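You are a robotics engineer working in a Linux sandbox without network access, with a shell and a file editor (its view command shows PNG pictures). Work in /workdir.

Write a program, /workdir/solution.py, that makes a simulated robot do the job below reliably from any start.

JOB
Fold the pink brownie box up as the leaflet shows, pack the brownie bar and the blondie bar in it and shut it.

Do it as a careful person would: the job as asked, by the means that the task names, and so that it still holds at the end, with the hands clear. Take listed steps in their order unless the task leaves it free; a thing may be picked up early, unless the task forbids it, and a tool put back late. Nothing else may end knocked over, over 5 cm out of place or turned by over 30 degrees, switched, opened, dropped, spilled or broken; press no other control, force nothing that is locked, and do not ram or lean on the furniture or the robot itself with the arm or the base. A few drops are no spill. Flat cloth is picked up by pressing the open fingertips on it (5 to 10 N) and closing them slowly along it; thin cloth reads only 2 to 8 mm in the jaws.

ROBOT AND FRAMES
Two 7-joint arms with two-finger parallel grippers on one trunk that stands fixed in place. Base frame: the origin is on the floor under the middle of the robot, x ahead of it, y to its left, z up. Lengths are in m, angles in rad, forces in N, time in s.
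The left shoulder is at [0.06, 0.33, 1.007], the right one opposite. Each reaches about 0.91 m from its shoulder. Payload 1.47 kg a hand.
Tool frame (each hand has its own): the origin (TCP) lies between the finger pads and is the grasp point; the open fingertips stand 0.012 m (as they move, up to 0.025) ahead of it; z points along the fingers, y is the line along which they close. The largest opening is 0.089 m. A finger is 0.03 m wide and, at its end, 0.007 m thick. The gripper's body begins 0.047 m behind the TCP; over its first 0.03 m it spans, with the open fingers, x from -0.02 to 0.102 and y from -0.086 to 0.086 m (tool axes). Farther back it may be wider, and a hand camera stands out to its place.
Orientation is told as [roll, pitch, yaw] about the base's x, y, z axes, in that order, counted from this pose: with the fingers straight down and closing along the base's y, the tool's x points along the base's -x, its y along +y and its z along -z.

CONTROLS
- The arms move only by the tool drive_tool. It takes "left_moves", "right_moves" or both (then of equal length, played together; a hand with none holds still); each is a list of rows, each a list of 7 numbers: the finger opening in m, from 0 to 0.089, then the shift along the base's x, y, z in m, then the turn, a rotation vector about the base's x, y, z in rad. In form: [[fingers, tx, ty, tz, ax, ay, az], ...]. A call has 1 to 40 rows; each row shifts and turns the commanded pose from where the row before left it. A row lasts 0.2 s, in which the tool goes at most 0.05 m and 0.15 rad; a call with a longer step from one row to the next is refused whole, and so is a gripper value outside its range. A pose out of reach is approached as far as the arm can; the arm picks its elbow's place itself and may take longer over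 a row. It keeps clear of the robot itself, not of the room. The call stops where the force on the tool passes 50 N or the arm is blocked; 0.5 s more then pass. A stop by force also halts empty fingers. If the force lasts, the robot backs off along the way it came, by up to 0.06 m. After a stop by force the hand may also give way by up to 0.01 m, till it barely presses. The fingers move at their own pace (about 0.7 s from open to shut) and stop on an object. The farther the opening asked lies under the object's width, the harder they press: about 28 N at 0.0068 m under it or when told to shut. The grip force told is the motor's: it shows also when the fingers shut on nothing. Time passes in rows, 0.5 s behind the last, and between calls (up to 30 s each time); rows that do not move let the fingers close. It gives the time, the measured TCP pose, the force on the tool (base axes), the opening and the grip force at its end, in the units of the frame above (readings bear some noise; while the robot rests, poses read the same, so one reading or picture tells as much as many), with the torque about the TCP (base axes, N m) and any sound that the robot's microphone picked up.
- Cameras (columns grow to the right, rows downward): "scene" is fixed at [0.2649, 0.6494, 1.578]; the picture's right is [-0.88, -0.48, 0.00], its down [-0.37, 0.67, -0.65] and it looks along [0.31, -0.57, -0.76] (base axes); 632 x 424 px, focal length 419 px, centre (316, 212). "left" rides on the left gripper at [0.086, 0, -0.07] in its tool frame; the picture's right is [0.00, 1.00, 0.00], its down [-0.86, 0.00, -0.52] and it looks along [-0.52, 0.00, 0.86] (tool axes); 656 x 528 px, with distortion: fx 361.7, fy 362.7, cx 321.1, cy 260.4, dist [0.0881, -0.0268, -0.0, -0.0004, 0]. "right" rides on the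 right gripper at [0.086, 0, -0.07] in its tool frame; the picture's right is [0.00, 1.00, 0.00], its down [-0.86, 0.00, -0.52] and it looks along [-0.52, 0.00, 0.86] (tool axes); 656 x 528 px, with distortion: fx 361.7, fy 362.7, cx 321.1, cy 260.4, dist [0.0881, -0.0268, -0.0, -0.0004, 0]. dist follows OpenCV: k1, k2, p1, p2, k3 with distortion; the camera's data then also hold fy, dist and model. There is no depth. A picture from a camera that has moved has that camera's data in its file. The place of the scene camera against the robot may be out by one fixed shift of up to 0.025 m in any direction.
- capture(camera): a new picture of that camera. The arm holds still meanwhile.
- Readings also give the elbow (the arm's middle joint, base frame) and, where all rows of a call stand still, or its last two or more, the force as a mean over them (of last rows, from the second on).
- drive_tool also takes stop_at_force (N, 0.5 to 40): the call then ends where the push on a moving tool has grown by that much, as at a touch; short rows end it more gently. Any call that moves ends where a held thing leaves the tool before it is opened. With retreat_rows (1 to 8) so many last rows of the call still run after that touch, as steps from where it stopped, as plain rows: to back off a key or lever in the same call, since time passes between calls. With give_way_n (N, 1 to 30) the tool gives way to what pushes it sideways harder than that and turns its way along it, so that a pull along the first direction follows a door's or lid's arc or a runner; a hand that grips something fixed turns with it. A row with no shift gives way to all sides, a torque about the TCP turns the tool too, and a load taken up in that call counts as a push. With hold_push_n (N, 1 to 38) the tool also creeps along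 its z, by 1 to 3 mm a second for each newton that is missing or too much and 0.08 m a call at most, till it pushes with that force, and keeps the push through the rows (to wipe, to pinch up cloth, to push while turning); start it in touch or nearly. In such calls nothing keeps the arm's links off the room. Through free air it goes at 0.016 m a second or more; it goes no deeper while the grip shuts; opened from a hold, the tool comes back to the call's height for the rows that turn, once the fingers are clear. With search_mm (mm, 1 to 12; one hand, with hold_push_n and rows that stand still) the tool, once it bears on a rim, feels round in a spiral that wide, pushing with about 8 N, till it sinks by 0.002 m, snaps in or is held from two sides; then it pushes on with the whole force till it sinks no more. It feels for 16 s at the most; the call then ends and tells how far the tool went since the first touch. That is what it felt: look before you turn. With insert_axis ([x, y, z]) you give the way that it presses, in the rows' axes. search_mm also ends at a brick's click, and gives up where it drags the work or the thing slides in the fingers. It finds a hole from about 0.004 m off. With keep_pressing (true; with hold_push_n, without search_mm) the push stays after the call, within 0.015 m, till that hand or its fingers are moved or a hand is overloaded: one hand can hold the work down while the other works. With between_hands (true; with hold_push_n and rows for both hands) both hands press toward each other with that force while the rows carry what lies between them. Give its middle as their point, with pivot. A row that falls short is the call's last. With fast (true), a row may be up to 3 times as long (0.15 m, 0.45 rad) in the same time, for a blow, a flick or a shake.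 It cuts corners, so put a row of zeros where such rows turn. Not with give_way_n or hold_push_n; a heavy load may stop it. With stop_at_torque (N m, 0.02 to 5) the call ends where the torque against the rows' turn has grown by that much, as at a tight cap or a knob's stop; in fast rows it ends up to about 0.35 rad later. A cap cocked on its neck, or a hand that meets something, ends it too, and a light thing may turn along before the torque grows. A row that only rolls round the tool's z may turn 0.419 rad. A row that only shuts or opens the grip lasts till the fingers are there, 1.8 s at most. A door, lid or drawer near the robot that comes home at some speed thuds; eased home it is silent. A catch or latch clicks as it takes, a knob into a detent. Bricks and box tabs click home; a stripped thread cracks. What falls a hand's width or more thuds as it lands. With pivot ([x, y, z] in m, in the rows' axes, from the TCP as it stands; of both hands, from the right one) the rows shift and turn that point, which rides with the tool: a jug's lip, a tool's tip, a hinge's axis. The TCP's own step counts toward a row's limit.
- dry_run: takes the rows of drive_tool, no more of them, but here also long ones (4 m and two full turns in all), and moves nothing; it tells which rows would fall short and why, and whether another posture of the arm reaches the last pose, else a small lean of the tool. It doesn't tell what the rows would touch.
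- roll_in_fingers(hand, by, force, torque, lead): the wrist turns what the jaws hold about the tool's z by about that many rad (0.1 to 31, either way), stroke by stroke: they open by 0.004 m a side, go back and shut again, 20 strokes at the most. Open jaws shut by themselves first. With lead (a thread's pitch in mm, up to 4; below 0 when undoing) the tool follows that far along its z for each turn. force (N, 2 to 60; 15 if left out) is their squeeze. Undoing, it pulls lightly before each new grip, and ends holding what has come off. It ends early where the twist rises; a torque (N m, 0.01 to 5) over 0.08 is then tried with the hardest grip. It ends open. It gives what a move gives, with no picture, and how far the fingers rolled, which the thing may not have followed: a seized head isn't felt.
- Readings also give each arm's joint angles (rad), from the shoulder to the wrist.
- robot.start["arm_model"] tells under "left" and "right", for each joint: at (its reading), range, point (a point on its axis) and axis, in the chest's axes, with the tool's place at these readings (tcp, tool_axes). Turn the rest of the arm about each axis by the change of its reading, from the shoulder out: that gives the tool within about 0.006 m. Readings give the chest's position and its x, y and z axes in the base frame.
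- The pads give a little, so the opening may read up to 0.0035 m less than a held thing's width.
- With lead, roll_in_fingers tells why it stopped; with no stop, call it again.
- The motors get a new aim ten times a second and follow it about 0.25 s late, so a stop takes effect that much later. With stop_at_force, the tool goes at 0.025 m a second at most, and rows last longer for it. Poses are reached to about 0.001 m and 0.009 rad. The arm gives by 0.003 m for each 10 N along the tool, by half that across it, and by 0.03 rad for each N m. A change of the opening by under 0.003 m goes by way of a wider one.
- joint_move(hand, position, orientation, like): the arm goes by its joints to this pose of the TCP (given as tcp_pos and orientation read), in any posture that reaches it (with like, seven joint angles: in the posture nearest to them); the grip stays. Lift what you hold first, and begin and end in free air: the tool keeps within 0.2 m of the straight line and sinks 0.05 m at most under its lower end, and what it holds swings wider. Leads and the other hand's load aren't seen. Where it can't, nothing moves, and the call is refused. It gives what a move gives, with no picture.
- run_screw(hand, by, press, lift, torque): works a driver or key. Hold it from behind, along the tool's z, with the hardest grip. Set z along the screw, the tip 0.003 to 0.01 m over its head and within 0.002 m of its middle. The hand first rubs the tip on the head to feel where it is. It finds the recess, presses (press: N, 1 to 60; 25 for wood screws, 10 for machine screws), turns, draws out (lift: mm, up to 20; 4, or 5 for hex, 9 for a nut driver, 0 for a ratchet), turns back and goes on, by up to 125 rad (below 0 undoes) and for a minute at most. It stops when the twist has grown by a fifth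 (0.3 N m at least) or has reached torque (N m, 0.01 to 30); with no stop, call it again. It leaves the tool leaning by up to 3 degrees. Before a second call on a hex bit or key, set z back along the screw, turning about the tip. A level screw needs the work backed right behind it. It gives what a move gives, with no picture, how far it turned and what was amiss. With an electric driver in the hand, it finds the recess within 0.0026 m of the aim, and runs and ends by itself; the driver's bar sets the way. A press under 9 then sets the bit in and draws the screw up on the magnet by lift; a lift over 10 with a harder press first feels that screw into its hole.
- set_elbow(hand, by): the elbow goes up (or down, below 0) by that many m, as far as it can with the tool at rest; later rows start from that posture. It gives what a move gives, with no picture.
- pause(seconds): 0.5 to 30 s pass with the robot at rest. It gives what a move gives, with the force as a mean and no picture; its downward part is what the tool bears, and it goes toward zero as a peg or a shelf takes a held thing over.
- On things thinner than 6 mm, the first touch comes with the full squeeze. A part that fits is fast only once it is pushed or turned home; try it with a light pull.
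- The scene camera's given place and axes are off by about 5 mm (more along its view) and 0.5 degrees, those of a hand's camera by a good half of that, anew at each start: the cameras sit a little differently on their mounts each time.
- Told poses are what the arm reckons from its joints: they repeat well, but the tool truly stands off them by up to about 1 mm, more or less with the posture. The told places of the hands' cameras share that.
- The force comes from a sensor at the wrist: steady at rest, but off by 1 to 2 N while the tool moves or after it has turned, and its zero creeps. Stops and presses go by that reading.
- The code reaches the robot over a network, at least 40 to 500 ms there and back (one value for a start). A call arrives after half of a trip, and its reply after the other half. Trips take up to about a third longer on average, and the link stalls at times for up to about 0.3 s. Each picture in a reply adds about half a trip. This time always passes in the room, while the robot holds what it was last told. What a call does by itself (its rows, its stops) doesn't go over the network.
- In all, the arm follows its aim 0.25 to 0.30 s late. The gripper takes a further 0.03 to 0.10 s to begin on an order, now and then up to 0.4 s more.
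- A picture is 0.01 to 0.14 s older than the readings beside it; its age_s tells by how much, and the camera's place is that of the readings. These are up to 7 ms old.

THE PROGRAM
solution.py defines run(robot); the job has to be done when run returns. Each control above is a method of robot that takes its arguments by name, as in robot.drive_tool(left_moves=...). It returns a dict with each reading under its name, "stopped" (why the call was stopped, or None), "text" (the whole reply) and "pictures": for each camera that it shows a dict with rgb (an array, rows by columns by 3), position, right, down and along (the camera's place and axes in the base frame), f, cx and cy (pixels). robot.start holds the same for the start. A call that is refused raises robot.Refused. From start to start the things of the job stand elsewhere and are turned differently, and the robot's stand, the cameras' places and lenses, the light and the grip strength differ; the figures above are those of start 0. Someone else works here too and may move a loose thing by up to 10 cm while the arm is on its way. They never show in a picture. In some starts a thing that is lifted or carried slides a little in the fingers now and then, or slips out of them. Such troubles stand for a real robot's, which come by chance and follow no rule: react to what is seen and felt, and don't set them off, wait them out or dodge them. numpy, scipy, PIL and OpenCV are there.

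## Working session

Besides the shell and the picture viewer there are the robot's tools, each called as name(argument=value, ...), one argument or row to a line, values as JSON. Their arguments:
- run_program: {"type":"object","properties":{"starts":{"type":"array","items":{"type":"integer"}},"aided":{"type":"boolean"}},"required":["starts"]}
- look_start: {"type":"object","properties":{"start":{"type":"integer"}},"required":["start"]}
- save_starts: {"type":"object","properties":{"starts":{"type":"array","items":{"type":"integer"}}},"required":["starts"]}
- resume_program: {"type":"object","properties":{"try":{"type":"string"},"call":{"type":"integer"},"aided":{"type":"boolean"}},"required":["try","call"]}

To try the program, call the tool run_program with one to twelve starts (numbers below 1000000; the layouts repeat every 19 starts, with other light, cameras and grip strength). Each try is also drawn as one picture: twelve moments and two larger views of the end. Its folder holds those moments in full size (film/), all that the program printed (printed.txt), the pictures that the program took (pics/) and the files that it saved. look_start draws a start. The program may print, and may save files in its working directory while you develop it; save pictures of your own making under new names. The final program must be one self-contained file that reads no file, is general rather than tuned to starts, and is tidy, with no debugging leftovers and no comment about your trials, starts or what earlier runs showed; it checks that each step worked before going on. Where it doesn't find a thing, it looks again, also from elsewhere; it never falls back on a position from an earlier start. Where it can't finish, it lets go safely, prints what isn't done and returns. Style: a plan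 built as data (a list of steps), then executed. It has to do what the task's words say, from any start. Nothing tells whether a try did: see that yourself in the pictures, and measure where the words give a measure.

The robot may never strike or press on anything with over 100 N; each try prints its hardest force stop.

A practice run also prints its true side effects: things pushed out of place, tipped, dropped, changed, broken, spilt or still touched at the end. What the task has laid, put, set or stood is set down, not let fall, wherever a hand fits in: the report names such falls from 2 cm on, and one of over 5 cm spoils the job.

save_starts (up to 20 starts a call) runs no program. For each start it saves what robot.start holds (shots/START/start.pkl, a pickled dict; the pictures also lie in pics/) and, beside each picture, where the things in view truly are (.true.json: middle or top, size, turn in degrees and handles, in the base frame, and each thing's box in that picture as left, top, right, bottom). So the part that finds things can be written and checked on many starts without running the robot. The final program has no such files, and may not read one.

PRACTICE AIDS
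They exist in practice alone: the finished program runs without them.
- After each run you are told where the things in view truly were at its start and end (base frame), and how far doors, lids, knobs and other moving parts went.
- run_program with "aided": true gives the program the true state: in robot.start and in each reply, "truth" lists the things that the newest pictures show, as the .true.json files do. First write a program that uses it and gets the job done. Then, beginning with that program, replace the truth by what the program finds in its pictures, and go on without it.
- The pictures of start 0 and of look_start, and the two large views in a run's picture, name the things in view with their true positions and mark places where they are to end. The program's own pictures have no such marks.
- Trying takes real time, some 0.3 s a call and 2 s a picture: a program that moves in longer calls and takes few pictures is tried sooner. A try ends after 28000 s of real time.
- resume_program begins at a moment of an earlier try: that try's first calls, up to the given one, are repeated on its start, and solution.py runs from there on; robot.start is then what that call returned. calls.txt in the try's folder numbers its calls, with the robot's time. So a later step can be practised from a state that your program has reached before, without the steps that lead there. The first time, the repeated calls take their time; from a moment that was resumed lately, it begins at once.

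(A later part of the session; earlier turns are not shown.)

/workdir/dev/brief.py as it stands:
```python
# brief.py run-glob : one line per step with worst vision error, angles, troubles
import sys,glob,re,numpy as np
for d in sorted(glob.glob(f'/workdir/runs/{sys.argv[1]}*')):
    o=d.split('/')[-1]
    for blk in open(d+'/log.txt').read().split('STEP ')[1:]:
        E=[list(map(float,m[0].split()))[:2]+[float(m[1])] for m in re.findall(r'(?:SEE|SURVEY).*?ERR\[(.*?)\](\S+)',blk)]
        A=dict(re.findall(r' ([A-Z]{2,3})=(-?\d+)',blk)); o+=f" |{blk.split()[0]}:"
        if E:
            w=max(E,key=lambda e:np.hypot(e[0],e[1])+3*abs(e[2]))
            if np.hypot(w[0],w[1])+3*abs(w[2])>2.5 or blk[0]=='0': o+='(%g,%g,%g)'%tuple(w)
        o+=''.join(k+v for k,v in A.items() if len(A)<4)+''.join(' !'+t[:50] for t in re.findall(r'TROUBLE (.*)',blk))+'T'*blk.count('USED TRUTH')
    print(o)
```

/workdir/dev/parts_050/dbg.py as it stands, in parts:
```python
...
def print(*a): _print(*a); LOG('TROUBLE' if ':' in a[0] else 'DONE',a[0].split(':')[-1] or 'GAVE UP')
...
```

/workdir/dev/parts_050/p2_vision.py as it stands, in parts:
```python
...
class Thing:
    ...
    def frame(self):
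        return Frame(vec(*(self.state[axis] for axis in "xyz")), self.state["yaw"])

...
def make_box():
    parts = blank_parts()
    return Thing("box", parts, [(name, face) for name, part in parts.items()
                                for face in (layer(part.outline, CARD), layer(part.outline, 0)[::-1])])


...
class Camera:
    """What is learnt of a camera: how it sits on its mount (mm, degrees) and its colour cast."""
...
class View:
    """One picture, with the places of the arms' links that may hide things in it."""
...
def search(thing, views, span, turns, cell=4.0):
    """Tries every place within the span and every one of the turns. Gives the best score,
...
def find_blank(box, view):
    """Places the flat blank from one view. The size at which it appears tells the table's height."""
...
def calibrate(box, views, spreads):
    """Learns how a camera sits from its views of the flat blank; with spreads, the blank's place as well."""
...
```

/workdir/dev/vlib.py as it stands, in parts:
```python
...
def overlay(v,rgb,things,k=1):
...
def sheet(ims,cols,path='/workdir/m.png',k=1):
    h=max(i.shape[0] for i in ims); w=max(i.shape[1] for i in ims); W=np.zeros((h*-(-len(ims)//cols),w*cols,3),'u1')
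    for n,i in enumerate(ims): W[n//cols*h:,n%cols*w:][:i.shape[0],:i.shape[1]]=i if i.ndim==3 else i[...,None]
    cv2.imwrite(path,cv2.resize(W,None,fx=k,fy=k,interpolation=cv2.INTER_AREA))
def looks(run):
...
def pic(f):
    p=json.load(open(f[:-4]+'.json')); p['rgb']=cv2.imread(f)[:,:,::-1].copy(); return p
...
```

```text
truly, at the end (base frame, m): pink brownie box middle [0.49, 0.095, 0.785], turned -3.0 degrees; pink brownie box inside top [0.49, 0.097, 0.787], turned -3.0 degrees; pink brownie box wall top middle [0.486, 0.016, 0.833], turned to 89.3 degrees (shut 90.0, open 0.0); pink brownie box front wall middle [0.486, 0.013, 0.809], turned to 89.4 degrees (shut 90.0, open 0.0); pink brownie box lid flap middle [0.487, 0.023, 0.811], turned to 90.0 degrees (shut 90.0, open 0.0); pink brownie box left front ear middle [0.439, 0.019, 0.809], turned to 89.6 degrees (shut 90.0, open 0.0); pink brownie box inner wall middle [0.486, 0.02, 0.809], turned to 89.9 degrees (shut 90.0, open 0.0); pink brownie box lid middle [0.49, 0.099, 0.832], turned to 90.4 degrees (shut 90.0, open 0.0); pink brownie box left lid wing middle [0.418, 0.1, 0.813], turned to 87.7 degrees (shut 90.0, open 0.0); pink brownie box left side middle [0.413, 0.099, 0.809], turned to 89.2 degrees (shut 90.0, open 0.0); pink brownie box right lid wing middle [0.563, 0.093, 0.813], turned to 87.7 degrees (shut 90.0, open 0.0); pink brownie box right side middle [0.567, 0.091, 0.809], turned to 89.3 degrees (shut 90.0, open 0.0); pink brownie box back wall middle [0.494, 0.176, 0.809], turned to 90.6 degrees (shut 90.0, open 0.0); serving slab middle [0.47, -0.248, 0.787], turned 84.0 degrees; leaflet middle [0.76, -0.084, 0.916], turned -80.0 degrees; bundled apron middle [0.419, 0.652,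 0.843], turned -82.0 degrees
truly, parts that move: pink brownie box back wall turns from 90 (shut) to 0 (open) degrees: -0 at the start, -0.1 to 90.6 on the way, 90.6 at the end; pink brownie box inner wall turns from 90 (shut) to 0 (open) degrees: 0 at the start, 0 to 109 on the way, 89.9 at the end; pink brownie box left side turns from 90 (shut) to 0 (open) degrees: -0 at the start, -0 to 134.2 on the way, 89.2 at the end; pink brownie box right side turns from 90 (shut) to 0 (open) degrees: -0 at the start, -0 to 134.2 on the way, 89.3 at the end; pink brownie box right front ear turns from 90 (shut) to 0 (open) degrees: -0 at the start, -0.3 to 161.3 on the way, 89.6 at the end; pink brownie box left back ear turns from 90 (shut) to 0 (open) degrees: 0 at the start, -0.2 to 159.9 on the way, 91.1 at the end; pink brownie box right back ear turns from 90 (shut) to 0 (open) degrees: 0 at the start, -0.2 to 162.5 on the way, 92.6 at the end; pink brownie box wall top turns from 90 (shut) to 0 (open) degrees: -0 at the start, -0 to 98.3 on the way, 89.3 at the end
pack the brownie bar: the box does not look as it should
done

start 35: the program ran to its end; ended at 576 s after 333 calls; force stops 0; side effects: none; picture: runs/052_start35/film.png
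truly, at the start (base frame, m): pink brownie box middle [0.573, 0.157, 0.785], turned -19.0 degrees; brownie bar middle [0.472, -0.169, 0.8], turned -88.0 degrees; pink brownie box inside top [0.574, 0.159, 0.787], turned -19.0 degrees; blondie bar middle [0.562, -0.166, 0.8], turned -88.0 degrees; serving slab middle [0.517, -0.167, 0.787], turned -88.0 degrees; pink brownie box inner wall middle [0.52, 0.006, 0.785], turned to 0.0 degrees (shut 90.0, open 0.0); pink brownie box wall top middle [0.529, 0.032, 0.785], turned to -0.0 degrees (shut 90.0, open 0.0); pink brownie box left side middle [0.478, 0.191, 0.785], turned to -0.0 degrees (shut 90.0, open 0.0); pink brownie box front wall middle [0.538, 0.058, 0.785], turned to -0.0 degrees (shut 90.0, open 0.0); pink brownie box left back ear middle [0.513, 0.29, 0.785], turned to 0.0 degrees (shut 90.0, open 0.0); pink brownie box left front ear middle [0.443, 0.089, 0.785], turned to -0.0 degrees (shut 90.0, open 0.0); pink brownie box right front ear middle [0.632, 0.023, 0.785], turned to -0.0 degrees (shut 90.0, open 0.0); pink brownie box back wall middle [0.608, 0.257, 0.785], turned to -0.0 degrees (shut 90.0, open 0.0); pink brownie box left lid wing middle [0.557, 0.385, 0.785], turned to 0.0 degrees (shut 90.0, open 0.0); pink brownie box lid middle [0.642, 0.352, 0.785], turned to 0.0 degrees (shut 90.0, open 0.0); pink brownie box right side middle [0.668, 0.124, 0.785], turned to -0.0 degrees (shut 90.0, open 0.0)
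truly, at the end (base frame, m): pink brownie box middle [0.494, 0.093, 0.785], turned -4.0 degrees; pink brownie box inside top [0.494, 0.095, 0.787], turned -4.0 degrees; pink brownie box wall top middle [0.489, 0.015, 0.833], turned to 93.6 degrees (shut 90.0, open 0.0); pink brownie box front wall middle [0.489, 0.012, 0.809], turned to 89.4 degrees (shut 90.0, open 0.0); pink brownie box left front ear middle [0.442, 0.018, 0.809], turned to 89.6 degrees (shut 90.0, open 0.0); pink brownie box inner wall middle [0.489, 0.019, 0.809], turned to 85.5 degrees (shut 90.0, open 0.0); pink brownie box lid flap middle [0.49, 0.023, 0.808], turned to 90.9 degrees (shut 90.0, open 0.0); pink brownie box lid middle [0.494, 0.098, 0.83], turned to 91.4 degrees (shut 90.0, open 0.0); pink brownie box left lid wing middle [0.422, 0.1, 0.812], turned to 87.8 degrees (shut 90.0, open 0.0); pink brownie box left side middle [0.418, 0.098, 0.809], turned to 89.6 degrees (shut 90.0, open 0.0); pink brownie box right lid wing middle [0.567, 0.091, 0.812], turned to 87.8 degrees (shut 90.0, open 0.0); pink brownie box right side middle [0.571, 0.089, 0.809], turned to 89.6 degrees (shut 90.0, open 0.0); serving slab middle [0.517, -0.167, 0.787], turned -88.0 degrees; pink brownie box back wall middle [0.499, 0.175, 0.809], turned to 90.5 degrees (shut 90.0, open 0.0); leaflet middle [0.817, 0.109, 0.916], turned -98.0 degrees
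truly, parts that move: pink brownie box inner wall turns from 90 (shut) to 0 (open) degrees: 0 at the start, 0 to 107 on the way, 85.5 at the end; pink brownie box wall top turns from 90 (shut) to 0 (open) degrees: -0 at the start, -0 to 98.2 on the way, 93.6 at the end; pink brownie box left side turns from 90 (shut) to 0 (open) degrees: -0 at the start, -0 to 133.9 on the way, 89.6 at the end; pink brownie box front wall turns from 90 (shut) to 0 (open) degrees: -0 at the start, -0 to 90.6 on the way, 89.4 at the end; pink brownie box left back ear turns from 90 (shut) to 0 (open) degrees: 0 at the start, -0.1 to 159 on the way, 90.8 at the end; pink brownie box left front ear turns from 90 (shut) to 0 (open) degrees: -0 at the start, -0.2 to 161.8 on the way, 89.6 at the end; pink brownie box right front ear turns from 90 (shut) to 0 (open) degrees: -0 at the start, -0.3 to 159.8 on the way, 89.6 at the end; pink brownie box back wall turns from 90 (shut) to 0 (open) degrees: -0 at the start, -0.1 to 90.6 on the way, 90.5 at the end
pack the blondie bar: stopped in row 1 (right hand): the held thing left the tool; the commanded pose is now the measured one
done

start 36: the program ran to its end; ended at 501 s after 308 calls; force stops 0; side effects: none; picture: runs/052_start36/film.png
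truly, at the start (base frame, m): pink brownie box middle [0.543, 0.204, 0.785], turned -24.0 degrees; brownie bar middle [0.728, -0.108, 0.8], turned 84.0 degrees; pink brownie box inside top [0.543, 0.206, 0.787], turned -24.0 degrees; blondie bar middle [0.638, -0.099, 0.8], turned 84.0 degrees; pink brownie box left side middle [0.451, 0.245, 0.785], turned to -0.0 degrees (shut 90.0, open 0.0); pink brownie box left front ear middle [0.408, 0.146, 0.785], turned to -0.0 degrees (shut 90.0, open 0.0); pink brownie box left back ear middle [0.493, 0.341, 0.785], turned to 0.0 degrees (shut 90.0, open 0.0); pink brownie box front wall middle [0.5, 0.107, 0.785], turned to -0.0 degrees (shut 90.0, open 0.0); pink brownie box wall top middle [0.489, 0.082, 0.785], turned to -0.0 degrees (shut 90.0, open 0.0); pink brownie box inner wall middle [0.478, 0.058, 0.785], turned to 0.0 degrees (shut 90.0, open 0.0); pink brownie box back wall middle [0.585, 0.301, 0.785], turned to -0.0 degrees (shut 90.0, open 0.0); serving slab middle [0.683, -0.103, 0.787], turned 84.0 degrees; pink brownie box right side middle [0.635, 0.164, 0.785], turned to -0.0 degrees (shut 90.0, open 0.0); pink brownie box left lid wing middle [0.544, 0.432, 0.785], turned to 0.0 degrees (shut 90.0, open 0.0); pink brownie box right front ear middle [0.592, 0.066, 0.785], turned to -0.0 degrees (shut 90.0, open 0.0); pink brownie box lid middle [0.626, 0.393, 0.785], turned to 0.0 degrees (shut 90.0, open 0.0)
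truly, at the end (base frame, m): pink brownie box middle [0.496, 0.096, 0.785], turned -3.0 degrees; pink brownie box inside top [0.496, 0.098, 0.787], turned -3.0 degrees; pink brownie box wall top middle [0.492, 0.018, 0.833], turned to 87.7 degrees (shut 90.0, open 0.0); pink brownie box front wall middle [0.492, 0.015, 0.809], turned to 89.4 degrees (shut 90.0, open 0.0); pink brownie box inner wall middle [0.493, 0.022, 0.81], turned to 91.5 degrees (shut 90.0, open 0.0); pink brownie box left front ear middle [0.445, 0.02, 0.809], turned to 89.6 degrees (shut 90.0, open 0.0); pink brownie box lid flap middle [0.493, 0.025, 0.811], turned to 90.7 degrees (shut 90.0, open 0.0); pink brownie box lid middle [0.496, 0.101, 0.832], turned to 90.5 degrees (shut 90.0, open 0.0); pink brownie box left lid wing middle [0.423, 0.102, 0.813], turned to 87.7 degrees (shut 90.0, open 0.0); pink brownie box left side middle [0.419, 0.1, 0.809], turned to 89.3 degrees (shut 90.0, open 0.0); pink brownie box right lid wing middle [0.569, 0.095, 0.813], turned to 87.7 degrees (shut 90.0, open 0.0); pink brownie box right side middle [0.573, 0.093, 0.809], turned to 89.3 degrees (shut 90.0, open 0.0); pink brownie box back wall middle [0.5, 0.178, 0.809], turned to 90.6 degrees (shut 90.0, open 0.0); serving slab middle [0.683, -0.103, 0.787], turned 84.0 degrees
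truly, parts that move: pink brownie box left side turns from 90 (shut) to 0 (open) degrees: -0 at the start, -0 to 134.1 on the way, 89.3 at the end; pink brownie box left front ear turns from 90 (shut) to 0 (open) degrees: -0 at the start, -0.3 to 159.5 on the way, 89.6 at the end; pink brownie box left back ear turns from 90 (shut) to 0 (open) degrees: 0 at the start, -0.1 to 161.7 on the way, 92.1 at the end; pink brownie box front wall turns from 90 (shut) to 0 (open) degrees: -0 at the start, -0.1 to 90.5 on the way, 89.4 at the end; pink brownie box wall top turns from 90 (shut) to 0 (open) degrees: -0 at the start, -0 to 98.2 on the way, 87.7 at the end; pink brownie box inner wall turns from 90 (shut) to 0 (open) degrees: 0 at the start, 0 to 106.6 on the way, 91.5 at the end; pink brownie box back wall turns from 90 (shut) to 0 (open) degrees: -0 at the start, -0.1 to 90.6 on the way, 90.6 at the end; pink brownie box right side turns from 90 (shut) to 0 (open) degrees: -0 at the start, -0 to 134.3 on the way, 89.3 at the end
done

start 24: the program ran to its end; ended at 526 s after 320 calls; force stops 0; side effects: none; picture: runs/052_start24/film.png
truly, at the start (base frame, m): pink brownie box middle [0.471, 0.205, 0.785], turned 3.0 degrees; brownie bar middle [0.664, -0.125, 0.8], turned 72.0 degrees; pink brownie box inside top [0.471, 0.207, 0.787], turned 3.0 degrees; blondie bar middle [0.579, -0.098, 0.8], turned 72.0 degrees; pink brownie box inner wall middle [0.479, 0.045, 0.785], turned to 0.0 degrees (shut 90.0, open 0.0); pink brownie box left side middle [0.371, 0.201, 0.785], turned to 0.0 degrees (shut 90.0, open 0.0); serving slab middle [0.622, -0.112, 0.787], turned 72.0 degrees; pink brownie box left back ear middle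 [0.366, 0.306, 0.785], turned to 0.0 degrees (shut 90.0, open 0.0); pink brownie box back wall middle [0.467, 0.311, 0.785], turned to -0.0 degrees (shut 90.0, open 0.0); pink brownie box wall top middle [0.478, 0.072, 0.785], turned to -0.0 degrees (shut 90.0, open 0.0); pink brownie box left front ear middle [0.376, 0.093, 0.785], turned to -0.0 degrees (shut 90.0, open 0.0); pink brownie box front wall middle [0.476, 0.1, 0.785], turned to -0.0 degrees (shut 90.0, open 0.0); pink brownie box left lid wing middle [0.372, 0.41, 0.785], turned to 0.0 degrees (shut 90.0, open 0.0); pink brownie box lid middle [0.462, 0.411, 0.785], turned to 0.0 degrees (shut 90.0, open 0.0); pink brownie box right side middle [0.572, 0.21, 0.785], turned to -0.0 degrees (shut 90.0, open 0.0); pink brownie box right back ear middle [0.567, 0.315, 0.785], turned to 0.0 degrees (shut 90.0, open 0.0)
truly, at the end (base frame, m): pink brownie box middle [0.493, 0.095, 0.785], turned -2.0 degrees; pink brownie box inside top [0.493, 0.097, 0.787], turned -2.0 degrees; pink brownie box wall top middle [0.49, 0.017, 0.833], turned to 90.8 degrees (shut 90.0, open 0.0); pink brownie box front wall middle [0.49, 0.014, 0.809], turned to 89.4 degrees (shut 90.0, open 0.0); pink brownie box inner wall middle [0.49, 0.021, 0.809], turned to 88.3 degrees (shut 90.0, open 0.0); pink brownie box left front ear middle [0.442, 0.019, 0.809], turned to 89.6 degrees (shut 90.0, open 0.0); pink brownie box lid flap middle [0.49, 0.024, 0.81], turned to 90.2 degrees (shut 90.0, open 0.0); pink brownie box lid middle [0.493, 0.1, 0.831], turned to 90.8 degrees (shut 90.0, open 0.0); pink brownie box left lid wing middle [0.421, 0.1, 0.813], turned to 87.7 degrees (shut 90.0, open 0.0); pink brownie box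 left side middle [0.417, 0.099, 0.809], turned to 89.5 degrees (shut 90.0, open 0.0); pink brownie box right lid wing middle [0.566, 0.094, 0.813], turned to 87.7 degrees (shut 90.0, open 0.0); pink brownie box right side middle [0.57, 0.092, 0.809], turned to 89.3 degrees (shut 90.0, open 0.0); pink brownie box back wall middle [0.497, 0.177, 0.809], turned to 90.5 degrees (shut 90.0, open 0.0); serving slab middle [0.622, -0.112, 0.787], turned 72.0 degrees; leaflet middle [0.879, 0.035, 0.916], turned -94.0 degrees
truly, parts that move: pink brownie box inner wall turns from 90 (shut) to 0 (open) degrees: 0 at the start, 0 to 105.4 on the way, 88.3 at the end; pink brownie box left side turns from 90 (shut) to 0 (open) degrees: 0 at the start, 0 to 134.6 on the way, 89.5 at the end; pink brownie box left back ear turns from 90 (shut) to 0 (open) degrees: 0 at the start, -0.8 to 156.7 on the way, 90.1 at the end; pink brownie box back wall turns from 90 (shut) to 0 (open) degrees: -0 at the start, -0.1 to 90.5 on the way, 90.5 at the end; pink brownie box wall top turns from 90 (shut) to 0 (open) degrees: -0 at the start, -0 to 98.1 on the way, 90.8 at the end; pink brownie box left front ear turns from 90 (shut) to 0 (open) degrees: -0 at the start, -0.9 to 155.7 on the way, 89.6 at the end; pink brownie box front wall turns from 90 (shut) to 0 (open) degrees: -0 at the start, -0 to 90.6 on the way, 89.4 at the end; pink brownie box left lid wing turns from 90 (shut) to 0 (open) degrees: 0 at the start, 0 to 106.1 on the way, 87.7 at the end
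pack the brownie bar: the box does not look as it should
done

start 30: the program ran to its end; ended at 178 s after 94 calls; force stops 0; side effects: none; picture: runs/052_start30/film.png
truly, at the start (base frame, m): pink brownie box middle [0.599, 0.259, 0.785], turned -35.0 degrees; brownie bar middle [0.722, -0.091, 0.8], turned 114.0 degrees; pink brownie box inside top [0.6, 0.26, 0.787], turned -35.0 degrees; blondie bar middle [0.64, -0.128, 0.8], turned 114.0 degrees; pink brownie box left front ear middle [0.455, 0.229, 0.785], turned to -0.0 degrees (shut 90.0, open 0.0); pink brownie box left side middle [0.517, 0.317, 0.785], turned to -0.0 degrees (shut 90.0, open 0.0); pink brownie box wall top middle [0.523, 0.15, 0.785], turned to -0.0 degrees (shut 90.0, open 0.0); pink brownie box front wall middle [0.539, 0.172, 0.785], turned to -0.0 degrees (shut 90.0, open 0.0); pink brownie box inner wall middle [0.507, 0.128, 0.785], turned to 0.0 degrees (shut 90.0, open 0.0); pink brownie box left back ear middle [0.578, 0.403, 0.785], turned to 0.0 degrees (shut 90.0, open 0.0); pink brownie box right front ear middle [0.62, 0.113, 0.785], turned to -0.0 degrees (shut 90.0, open 0.0); pink brownie box back wall middle [0.66, 0.346, 0.785], turned to -0.0 degrees (shut 90.0, open 0.0); pink brownie box right side middle [0.682, 0.201, 0.785], turned to -0.0 degrees (shut 90.0, open 0.0)
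truly, at the end (base frame, m): pink brownie box middle [0.601, 0.259, 0.785], turned -35.0 degrees; brownie bar middle [0.722, -0.091, 0.8], turned 114.0 degrees; pink brownie box inside top [0.602, 0.26, 0.787], turned -35.0 degrees; blondie bar middle [0.64, -0.128, 0.8], turned 114.0 degrees; pink brownie box back wall middle [0.662, 0.345, 0.785], turned to -0.0 degrees (shut 90.0, open 0.0); pink brownie box left side middle [0.519, 0.316, 0.785], turned to 0.0 degrees (shut 90.0, open 0.0); pink brownie box right side middle [0.684, 0.201, 0.785], turned to 0.0 degrees (shut 90.0, open 0.0); pink brownie box left back ear middle [0.579, 0.402, 0.785], turned to 0.0 degrees (shut 90.0, open 0.0); pink brownie box right back ear middle [0.744, 0.287, 0.785], turned to 0.0 degrees (shut 90.0, open 0.0); pink brownie box front wall middle [0.541, 0.172, 0.785], turned to 0.0 degrees (shut 90.0, open 0.0); pink brownie box lid middle [0.72, 0.428, 0.785], turned to 0.0 degrees (shut 90.0, open 0.0); pink brownie box wall top middle [0.525, 0.15, 0.785], turned to -0.0 degrees (shut 90.0, open 0.0); pink brownie box left front ear middle [0.457, 0.228, 0.785], turned to -0.0 degrees (shut 90.0, open 0.0); pink brownie box right front ear middle [0.622, 0.113, 0.785], turned to -0.0 degrees (shut 90.0, open 0.0); pink brownie box left lid wing middle [0.647, 0.482, 0.785], turned to 0.0 degrees (shut 90.0, open 0.0); pink brownie box right lid wing middle [0.796, 0.378, 0.785], turned to 0.0 degrees (shut 90.0, open 0.0)
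truly, parts that move: pink brownie box left front ear turns from 90 (shut) to 0 (open) degrees: -0 at the start, -0 to -0 on the way, -0 at the end; pink brownie box left side turns from 90 (shut) to 0 (open) degrees: -0 at the start, -0 to -0 on the way, 0 at the end; pink brownie box wall top turns from 90 (shut) to 0 (open) degrees: -0 at the start, -0 to -0 on the way, -0 at the end; pink brownie box front wall turns from 90 (shut) to 0 (open) degrees: -0 at the start, -0 to -0 on the way, 0 at the end; pink brownie box inner wall turns from 90 (shut) to 0 (open) degrees: 0 at the start, 0 to 0 on the way, -0 at the end; pink brownie box left back ear turns from 90 (shut) to 0 (open) degrees: 0 at the start, 0 to 0 on the way, 0 at the end; pink brownie box right front ear turns from 90 (shut) to 0 (open) degrees: -0 at the start, -0 to -0 on the way, -0 at the end; pink brownie box back wall turns from 90 (shut) to 0 (open) degrees: -0 at the start, -0 to -0 on the way, -0 at the end
find the blank and the bars: the pictures of the blank do not agree
find the blank and the bars: the pictures of the blank do not agree
find the blank and the bars: the pictures of the blank do not agree
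find the blank and the bars: the pictures of the blank do not agree
Not done: find the blank and the bars
```

```bash
cd /workdir; cd dev; python3 brief.py 052; cat vlib.py t6.py; cat ../runs/052_start28/log.txt | head -12 | cut -c1-160; cat ../runs/052_start30/log.txt | head -12| cut -c1-160; ls ../runs/052_start28/pics | head -30
```

```text
052_start19 |0:(-0.5,-2.1,0.1) |1:(0.7,-2.4,0.2) |2:LS78 |3:(0.6,-2,0.3)RS79 |4:(0.9,-1.9,0.4)RS74RBE93 |5:LS73LBE93 |6:(-0.2,-1.6,0.4)RFE90 |7:(0.3,-1.8,0.3)LFE92 |8:(-0.1,-1.5,0.4)FW43WT1IW1 |9:(-0,-2,0.2) |10:(0.2,-1.9,0.2) |11:LW43 |12:RW44 |13:FL91 |14:(0.6,-1.7,0.4)LW51BW41LID6 |15:(0,-2.4,-1) |16:(0.1,-4.3,-0.6) |17:(0.3,-1.9,0.3)
052_start24 |0:(1.3,-0.1,-0.2) |1: |2:LS79 |3:RS77 |4:(2.8,0.4,0.2)RS71RBE93 |5:LS74LBE90 |6:RFE93 |7:LFE89 |8:FW36WT17IW1 |9:(0.9,1,-0.4) |10: |11:LW45 |12:RW44 |13:FL90 |14:LW50BW41LID6 |15: ! the box does not look as it should |16:(1.8,-1.5,-0.1) |17:(1.9,0.9,-0.3)
052_start26 |0:(-2.9,1,-0.2) |1:(-1.9,0.7,-0.4) |2:(-1.6,0.6,-0.5)LS78 |3:(-1.1,1,-0.4)RS79RFE-2RBE-2 |4:RS74RBE90 |5:(-2.3,1.2,-0.3)LS72LBE92 |6:RFE89 |7:LFE93 |8:FW45WT1IW1 |9:(-1.7,1.4,-0.3) |10:(-1.5,1.4,-0.3) |11:(-2.7,1.1,-0.3)LW42 |12:(-2.2,1.7,-0.3)RW45 |13:(-2.4,1.6,-0.6)FL89 |14:(-1.8,1.4,-0.3)LW50BW41LID6 |15:(-1.7,0,-0.5) |16:(-2,0.6,-0.5) |17:(-3.8,-0.7,0.1)
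052_start28 |0: ! the pictures of the blank do not agree ! the pictures of the blank do not agree ! the pictures of the blank do not agree ! the pictures of the blank do not agree !GAVE UP
052_start30 |0: ! the pictures of the blank do not agree ! the pictures of the blank do not agree ! the pictures of the blank do not agree ! the pictures of the blank do not agree !GAVE UP
052_start31 |0:(1.3,0.4,0.1) |1: |2:(4.5,-1.1,0.6)LS78 |3:RS78 |4:(2.2,0.6,0.3)RS74RBE93 |5:LS74LBE91 |6:RS72RFE92 |7:LFE90 |8:FW45WT1IW1 |9: |10: |11:LW44 |12:RW44 |13:FL90 |14:LW51BW41LID6 |15: ! the box does not look as it should |16: |17:(1.8,1.6,-0.6)
052_start32 |0:(0.2,0.9,-0.1) |1: |2:LS78 |3:RS78 |4:RS72RBE93 |5:LS74LBE89 |6:RFE91 |7:LFE91 |8:FW45WT1IW1 |9: |10: |11:LW43 |12:RW44 |13:(3.4,0.4,0.5)FL90 |14:LW49BW41LID5 |15:(2.2,1.3,0.3) |16:(1.3,2.4,0) |17:(0.3,1.3,-0.7)
052_start33 |0:(-1.9,0.2,0.1) |1:(-1.3,-1.4,-0.2) |2:LS78 |3:RS79 |4:RS74RBE92 |5:(-2.3,-0.9,-0.1)LS73LBE94 |6:RFE90 |7:LS72LFE92 |8:(-2,-0.9,-0.2)FW35WT17IW1 |9:(-2,-0.4,-0.2) |10: |11:LW43 |12:(-1.6,-0.8,-0.3)RW45 |13:FL92 |14:LW51BW41LID6 |15: |16: |17:
052_start35 |0:(0.2,1.1,-0.1) |1: |2:LS78 |3:RS79 |4:RS73RBE92 |5:LS74LBE91 |6:RFE92 |7:LFE93 |8:FW35WT19IW3 |9: |10: |11:(-1.1,1.2,-0.3)LW44 |12:RW44 |13:(-0.4,1.5,-0.4)FL91 |14:(0.3,2.2,-0.4)LW51BW41LID6 |15:(0.3,1.7,-0.4) |16: ! the held thing left the tool; the commanded pose  |17:(0.1,1.8,-0.5)
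052_start36 |0:(-0.5,-2.3,0.3) |1:(-0.7,-2.3,0.2) |2:(-0.6,-2.6,0.3)LS78 |3:(-0.9,-2.7,0.1)RS78 |4:(-0.4,-2,0.2)RS73RBE92 |5:(-2,-1.7,-0.1)LS73LBE92 |6:(-1.1,-1.7,0.2)RFE89 |7:LFE91 |8:FW44WT1IW1 |9:(-0.9,-2.3,0.2) |10: |11:(-1.6,-1.4,-0.2)LW44 |12:RW45 |13:(-1.2,-1.4,-0.3)FL91 |14:(-1.3,-1.4,-0.6)LW50BW41LID6 |15:(-1.1,0.4,-0.8) |16: |17:(-0.8,-1.5,-0.3)
import pickle,json,time,sys,glob
exec(open('/workdir/dev/parts/p1_motion.py').read()+open('/workdir/dev/parts/p2_vision.py').read()+open('/workdir/dev/parts/p3_fold.py').read())
array=np.array; inf=np.inf
np.set_printoptions(precision=1,suppress=True,linewidth=200)
def overlay(v,rgb,things,k=1):
    im=cv2.resize(np.ascontiguousarray(rgb[:,:,::-1]),None,fx=k,fy=k,interpolation=cv2.INTER_CUBIC)
    for t in things:
        P=t.points(); px=(v.project(P)[0]+.5)*k-.5
        for f in v.silhouette(t,P)[1]:
            if len(f)>2: cv2.polylines(im,[(np.clip(px[f],-9999,9999)*8).astype('i4')],True,(255,80,0),1,cv2.LINE_AA,3)
        _,a,b=v.edges(t,3)[0].debug
        for p in a: cv2.circle(im,tuple(((p+.5)*k).astype(int).tolist()),1,(0,255,0),-1)
        for p in b: cv2.circle(im,tuple(((p+.5)*k).astype(int).tolist()),2,(0,0,255),-1)
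    return im
def sheet(ims,cols,path='/workdir/m.png',k=1):
    h=max(i.shape[0] for i in ims); w=max(i.shape[1] for i in ims); W=np.zeros((h*-(-len(ims)//cols),w*cols,3),'u1')
    for n,i in enumerate(ims): W[n//cols*h:,n%cols*w:][:i.shape[0],:i.shape[1]]=i if i.ndim==3 else i[...,None]
    cv2.imwrite(path,cv2.resize(W,None,fx=k,fy=k,interpolation=cv2.INTER_AREA))
def looks(run):
    d=glob.glob(f'/workdir/runs/{run}')[0]; st=pickle.load(open('/workdir/shots/%d/start.pkl'%(int(d.split('start')[-1])%19),'rb'))
    files=[f for f in sorted(glob.glob(d+'/pics/*.png'),key=lambda f:int(f.split('/')[-1].split('_')[0])) if '/000_' not in f]; out=[]
    L=list(map(eval,open(d+'/looks.txt'))); files=files[len(files)-sum(len(l['pics']) for l in L):]
    for l in L:
        A=[Arm(h,st) for h in HANDS]
        for a in A: a.joints=vec(*l['q'][a.name])
        l['links']=np.vstack([a.links() for a in A]); l['files']={c:files.pop(0) for c in l['pics']}; out.append(l)
        assert all(c in f for c,f in l['files'].items())
    return out
def pic(f):
    p=json.load(open(f[:-4]+'.json')); p['rgb']=cv2.imread(f)[:,:,::-1].copy(); return p
def cams(l): return {n:Camera(vec(*m),None if w is None else np.float32(w)) for n,(m,w) in l['job']['cams'].items()}
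# t6.py run:call ... -> overlay sheet with true state
from vlib import *
SH={'near side':'LS','far side':'RS','near front ear':'LFE','far front ear':'RFE','near back ear':'LBE','far back ear':'RBE','front wall':'FW','wall top':'WT','inner wall':'IW','back wall':'BW','lid':'LID','near wing':'LW','far wing':'RW','flap':'FL'}
ims=[]
for a in sys.argv[1:]:
    run,call=a.split(':'); l=min(looks(run),key=lambda l:abs(l['call']-int(call.rstrip('e'))))
    C=cams(l); b=make_box(); b.state=dict(l['job']['box']); b.state.update({k:l['angles'].get(v,0) for k,v in SH.items()}); b.state.update(x=l['true'][0],y=l['true'][1],yaw=l['true'][3])
    V=[(View(C[c],pic(f),l['links']),pic(f)) for c,f in l['files'].items()]
    ims+=[overlay(v,p['rgb'],[b]) for v,p in V]
    if call.endswith('e'): ims+=[(v.maps('box')[1]*127+128).astype('u1') for v,p in V]
sheet(ims,3,k=.8)
STEP 0 find the blank and the bars
1 #1 rise l[461.3 271.4 1072.4]g89 F[0 0 -0] r[384.1 -77.9 1071.9]g89 F[0 -0 0]
11 #6 survey l[23.6 56.3 200]g89 F[-0 0 0] r[-21.9 -250.9 199.8]g89 F[0 0 0]
16 #8 survey l[23.9 56 200.2]g89 F[0 1 0] r[-22 -249.7 200]g89 F[0 0 0]
20 #11 survey l[23.9 56.1 199.9]g89 F[0 1 0] r[-21.9 -249.7 199.9]g89 F[0 -0 0]
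25 #14 survey l[23.9 56.4 200.2]g89 F[0 1 0] r[-21.9 -249.7 199.9]g89 F[0 -0 0]
TROUBLE  the pictures of the blank do not agree
28 #19 rise l[27.4 69.2 335.5]g89 F[0 0 -1] r[-24.3 -236.1 336.4]g89 F[1 0 0]
43 #24 survey l[25.4 56.7 199.7]g89 F[-0 0 0] r[-21.6 -250 199.8]g89 F[0 -0 0]
46 #26 survey l[25.7 56.2 200]g89 F[-0 1 -0] r[-21.5 -250.1 199.8]g89 F[-0 -0 0]
51 #29 survey l[25.4 56 200.2]g89 F[-0 1 -0] r[-21.5 -250.1 199.8]g89 F[0 -0 0]
55 #32 survey l[25.8 56.4 200.1]g89 F[-0 0 -0] r[-21.4 -250.1 199.7]g89 F[0 0 0]
STEP 0 find the blank and the bars
1 #1 rise l[394.5 240.7 1086.4]g89 F[1 0 0] r[382.9 -567 1086.3]g89 F[-0 0 -0]
17 #6 survey l[-36.7 34.4 200.7]g89 F[0 1 1] r[120.9 -234.4 201]g89 F[-0 -0 0]
21 #8 survey l[-36.9 34.1 200.7]g89 F[1 2 2] r[121.2 -234.7 200.1]g89 F[-0 0 0]
27 #11 survey l[-37.2 34.2 200.2]g89 F[1 2 3] r[121 -234.9 200.2]g89 F[-0 -0 0]
32 #14 survey l[-36.9 34.2 200.1]g89 F[1 1 1] r[121.1 -235 200.2]g89 F[-0 0 0]
37 #19 touch_table l[-0.2 41 27.5]g0 F[2 2 2]
39 #20 touch_table l[-0.5 40.3 -1.3]g0 F[1 2 2]
40 #21 touch_table l[0 40.2 -1.5]g0 F[-0 1 7]
41 #22 touch_table l[0.9 41 -1.5]g0 F[-2 -1 12]
42 #23 touch_table l[-0.5 39.9 26.2]g0 F[1 2 2]
TROUBLE  the pictures of the blank do not agree
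000_left.json
000_left.png
000_right.json
000_right.png
000_scene.json
000_scene.png
004_scene.json
004_scene.png
005_left.json
005_left.png
008_left.json
008_left.png
010_left.json
010_left.png
014_left.json
014_left.png
018_left.json
018_left.png
020_right.json
020_right.png
021_scene.json
021_scene.png
026_scene.json
026_scene.png
027_left.json
027_left.png
030_left.json
030_left.png
032_left.json
032_left.png
```

```bash
cd /workdir; cat dev/mont.py; a=runs/052_start28/pics; b=runs/052_start30/pics; ls $b | grep png | head -12; python3 dev/mont.py 4 0.6 $a/008_left.png $a/010_left.png $a/020_right.png $a/021_scene.png $(ls $b/*.png | sed -n '5,6p;9,10p')
```

```text
import sys
from PIL import Image
# usage: mont.py cols scale [r] files...
a=sys.argv[1:]; cols=int(a[0]); sc=float(a[1]); a=a[2:]
rot=a[0]=='r'
if rot: a=a[1:]
ims=[Image.open(f).convert('RGB') for f in a]
ims=[(i.rotate(180) if rot else i).resize((int(i.width*sc),int(i.height*sc)),Image.LANCZOS) for i in ims]
w=max(i.width for i in ims); h=max(i.height for i in ims)
W=Image.new('RGB',(w*cols,h*((len(ims)+cols-1)//cols)))
for k,i in enumerate(ims): W.paste(i,((k%cols)*w,(k//cols)*h))
W.save('/workdir/m.png')
000_left.png
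000_right.png
000_scene.png
005_scene.png
006_left.png
009_left.png
011_left.png
015_left.png
019_left.png
021_right.png
023_scene.png
035_scene.png
```

View /workdir/m.png

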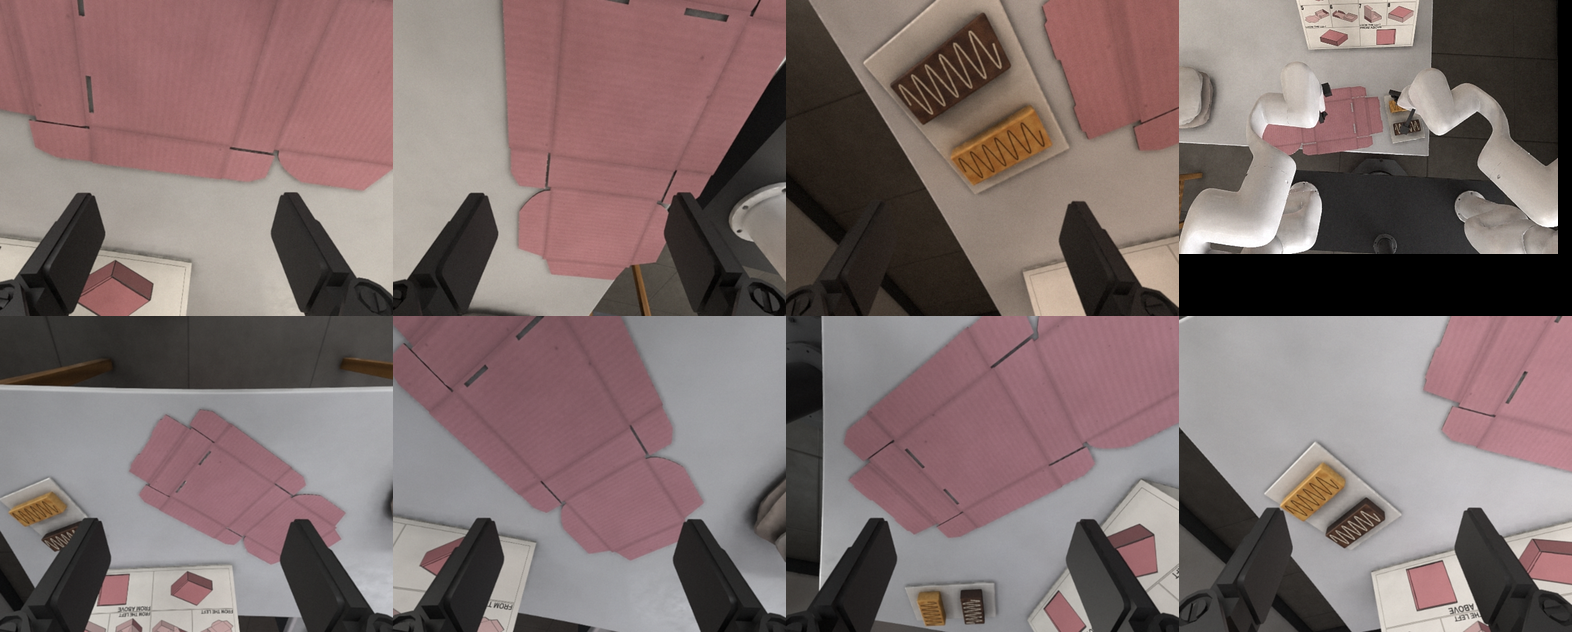

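```bash
cd /workdir/dev; cat > t12.py <<'E'
from vlib import *
_fit=fit
def fit(*a,**k):
    r=_fit(*a,**k); print('   fit',r,a[0].frame.origin,round(a[0].frame.yaw,1),a[1][0].camera.mount); return r
ims=[]
for run in sys.argv[1:]:
    L=looks(run); print(run,L[0]['true'])
    C={n:Camera() for n in('scene','left','right')}; b=make_box(); around=[]; others=[]
    for l in L:
        V=[]
        for c,f in l['files'].items():
            v=View(C[c],pic(f),l['links']); v.rgb=pic(f)['rgb']; V.append(v)
        if l['tag']!='survey':
            print(l['tag'],list(l['files']),find_blank(b,V[0])); ims.append(overlay(V[0],V[0].rgb,[b]))
        elif len(V)==1: around+=V
        else: others=V; break
    b.state.update(search(b, around[-1:], 120, range(-30, 31, 3))[1])
    try:
        calibrate(b, around, {"x": 30, "y": 30, "z": 30, "yaw": 5})
        b.state['z']=783.8
        calibrate(b, around, {"x": 10, "y": 10, "yaw": 2})
        for v in others: calibrate(b,[v],{})
    except Trouble as e: print(e)
    ims+=[overlay(v,v.rgb,[b]) for v in around[::3]+others]
sheet(ims,4,k=.6)
E
python3 t12.py 052_start28 052_start30
```

```text
052_start28 [369.2293372629277, 222.84271260379828, 783.8, 10.565409036517337]
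<genexpr> ['scene'] 0.5324206161834354
<genexpr> ['left'] 0.6133508491528009
the pictures of the blank do not agree
052_start30 [599.1080113725368, 258.8690874627187, 783.8, -35.094654687054266]
<genexpr> ['scene'] 0.4434881615638733
<genexpr> ['left'] 0.8411536622047846
the pictures of the blank do not agree
```

View /workdir/m.png

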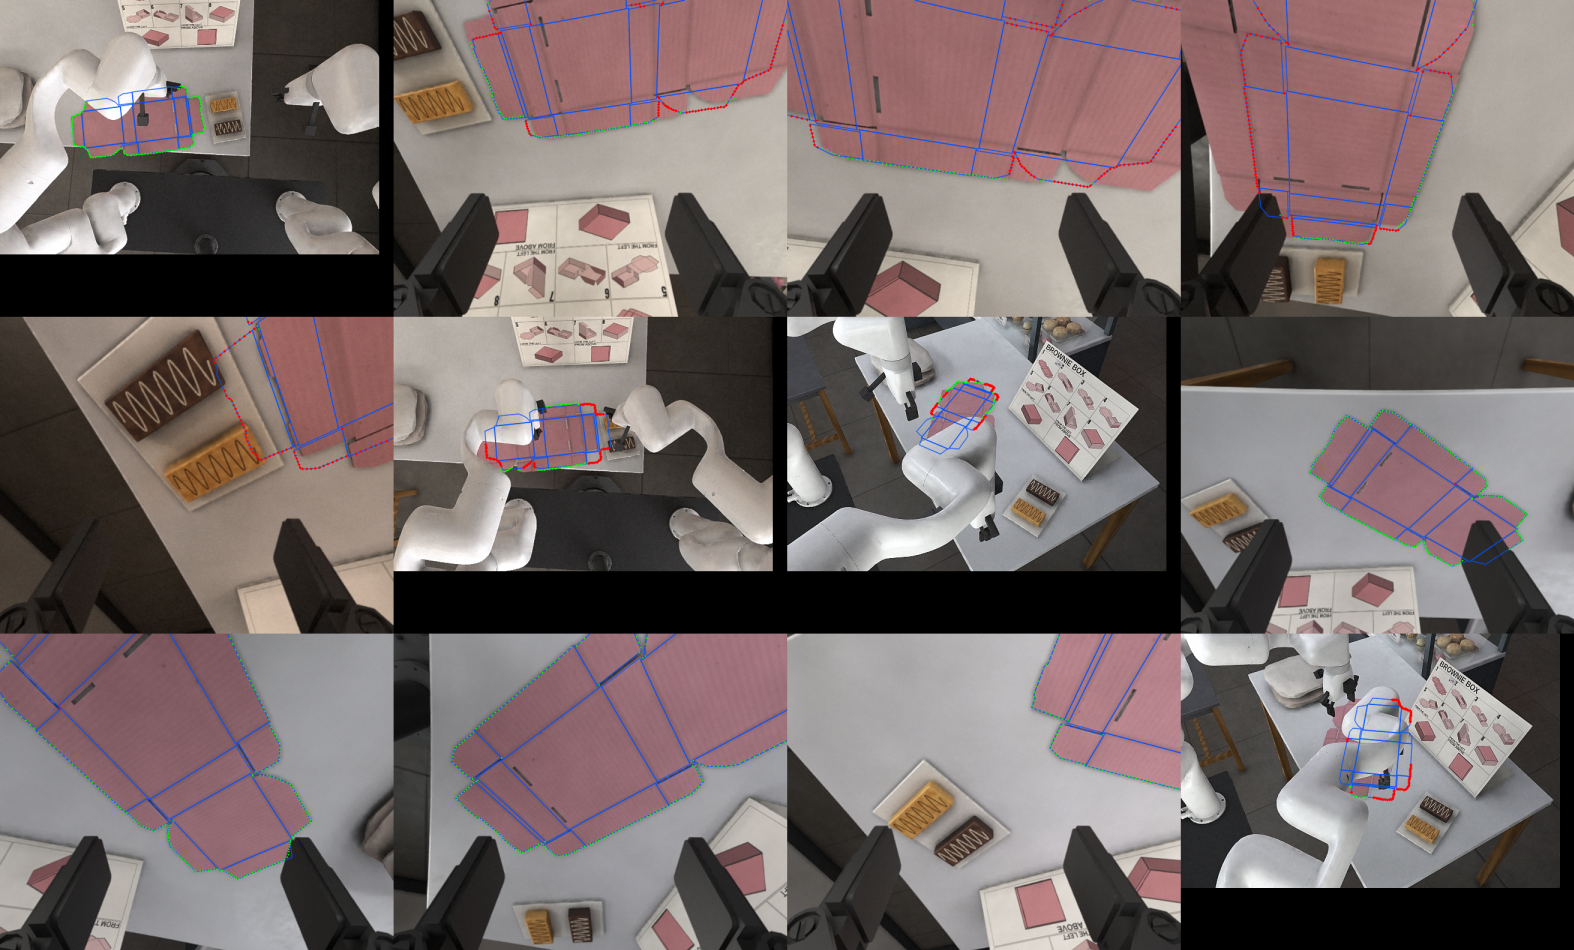

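```bash
cd /workdir/runs; for r in 31 24; do awk '/^STEP 15/{p=1} /^STEP 16/{exit} p{print}' 052_start$r/log.txt | cut -c1-170 | head -16; done; awk '/^STEP 16/{p=1} /^STEP 17/{exit} p{print}' 052_start35/log.txt | cut -c1-170
```

```text
STEP 15 pack the brownie bar
415 #235 pick_up r[43.6 -352.1 79.8]g70 F[0 -1 -0]
  BAR brownie True [ 517.4 -254.4  800.5] -96 ERR[ 2.4 -1.4  0.5]0 tilt0
417 #239 pick_up r[44.5 -354.4 11.6]g70 F[0 -1 -0]
419 #240 pick_up r[44.8 -353.9 11.7]g37 F[0 -1 -1]
421 #241 put_in r[36.5 -144.4 40.1]g37 F[0 -1 -1]
  SEE at[486.2 100.2 784.5]-1.9 ERR[ 0.9 -1.   0.7]-0.1 {}  [(201, 256), (201, 256)]
425 #245 put_in r[30 0.5 38.6]g37 F[0 -0 -1]
  SEE at[486.2 100.2 784.5]-1.9 ERR[ 0.9 -1.   0.7]-0.1 {} NOFIT [(192, 296), (192, 296)]
430 #249 pack r[43.4 -352.8 71]g37 F[0 -1 -1]
431 #250 set_down r[42.4 -353 22.4]g37 F[0 0 -1]
433 #251 set_down r[43.2 -353 12.3]g37 F[0 -1 -1]
434 #252 set_down r[43.2 -353 12.4]g53 F[0 -1 0]
TROUBLE  the box does not look as it should
435 #253 let_go l[-1.6 279 40.6]g0 F[-2 -1 -1]
436 #254 let_go r[43.2 -353 12.5]g53 F[-0 -1 -0]
STEP 15 pack the brownie bar
406 #225 pick_up r[182.9 -218.4 80.7]g70 F[1 0 -0]
  BAR brownie True [ 666.7 -126.1  800.3] 73 ERR[ 2.7 -1.1  0.3]1 tilt0
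409 #229 pick_up r[184.6 -220.5 12.8]g70 F[1 0 -0]
411 #230 pick_up r[184.7 -220.5 12.4]g37 F[1 0 -1]
412 #231 put_in r[131.7 -145.7 40.4]g37 F[1 -0 -1]
  SEE at[490.8 101.4 784.3]-2.3 ERR[1.2 0.2 0.5]-0.3 {} NOFIT [(93, 155), (99, 160)]
415 #235 pack r[184.7 -220.4 70.9]g37 F[1 0 -1]
417 #236 set_down r[184.5 -220.2 22.9]g37 F[1 0 -1]
418 #237 set_down r[185 -220.1 12.6]g37 F[1 0 -1]
419 #238 set_down r[184.9 -220.2 12.8]g53 F[1 0 -0]
TROUBLE  the box does not look as it should
420 #239 let_go l[-2 276.5 40.8]g0 F[-0 -0 -0]
422 #240 let_go r[184.9 -220.2 12.8]g53 F[1 0 -0]
423 #241 rise l[-2.3 277.2 109.8]g0 F[-0 0 -0] r[184.5 -220.3 111.7]g53 F[1 0 -0]
427 #242 park r[-21 -129.6 170.6]g60 F[1 0 -0]
STEP 16 pack the blondie bar
472 #255 pick_up r[81.8 -265.5 79.9]g70 F[-0 -1 0]
  BAR blondie True [ 564.  -166.1  800.1] -88 ERR[ 2.  -0.1  0.1]-0 tilt0
475 #259 pick_up r[83.4 -266.2 11.8]g70 F[0 -1 0]
477 #260 pick_up r[83.7 -266.1 12.1]g43 F[-0 -1 -0]
479 #261 put_in r[32.1 -144.1 39.9]g38 F[0 -1 0]
  SEE at[491.5 103.4 784.1]-2.3 {}  [(174, 187), (174, 187)]
481 #265 put_in r[32.3 -144.3 40.6]g38 F[-1 -1 2] stopped in row 1 (right hand): the held thing left the tool; the commanded pose is now the measured one
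TROUBLE  the held thing left the tool; the commanded pose is now the measured one
483 #266 let_go l[-3.2 276.2 39]g0 F[-0 1 -1]
484 #267 let_go r[31.6 -144 40.2]g38 F[-1 -1 -0]
485 #268 rise l[-3 276.4 109.8]g0 F[-0 1 -1] r[31.3 -144.3 110.4]g38 F[-1 -1 0]
489 #269 park r[-20.6 -129.7 169.8]g60 F[-0 -0 0]
491 #270 park l[0.4 169.6 225]g60 F[0 1 -1]
  SEE at[491.4 103.2 784.1]-2.1 ERR[0.2 0.6 0.3]0.0 {}  [(579, 596), (579, 596)]
496 #275 packed r[0.9 -40.2 130.3]g89 F[0 -1 1]
  BAR blondie False [491.4 103.2 796.9] -88 ERR[-31.6 154.2   2.9]1 tilt0
500 #277 pick_up r[82.4 -266.7 79.3]g70 F[-0 -1 1]
  BAR blondie True [522.6 -37.9 800.1] -88 ERR[-0.4 13.1  6.1]1 tilt0
503 #281 pick_up r[36.2 -139.4 79.9]g70 F[0 -1 0]
  BAR blondie True [523.3 -42.3 800.1] -90 ERR[0.3 8.7 6.1]-1 tilt0
506 #285 pick_up r[37.4 -143.9 6.1]g70 F[-0 -1 0]
508 #286 pick_up r[37.3 -144 6.5]g43 F[-0 -1 -1]
509 #287 put_in r[37.5 -143.8 34.6]g43 F[-0 -1 -1]
  SEE at[491.4 104.1 784.1]-2.2 ERR[-0.   1.5  0.3]0.1 {}  [(533, 550), (533, 550)]
513 #291 put_in r[-30.2 0.5 39.3]g43 F[-0 -1 -0]
  SEE at[491.5 104.  784.1]-2.1 ERR[0.2 1.4 0.3]0.0 {}  [(434, 459), (434, 459)]
516 #295 set_down r[-29.6 0.2 19.2]g43 F[-0 -1 0]
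517 #296 set_down r[-30.4 0.2 8.5]g43 F[-1 -1 -0]
519 #297 set_down r[-29.9 0.3 8.7]g53 F[-1 -1 0]
522 #298 packed r[-0.4 -39.7 130.7]g89 F[-0 -0 0]
  BAR blondie True [464.7  98.3 796.9] -91 ERR[ 3.7  1.3 -0.1]1 tilt0
```

```bash
cd /workdir/dev; python3 t6.py 052_start31:248 052_start24:234
```

```text
(no output)
```

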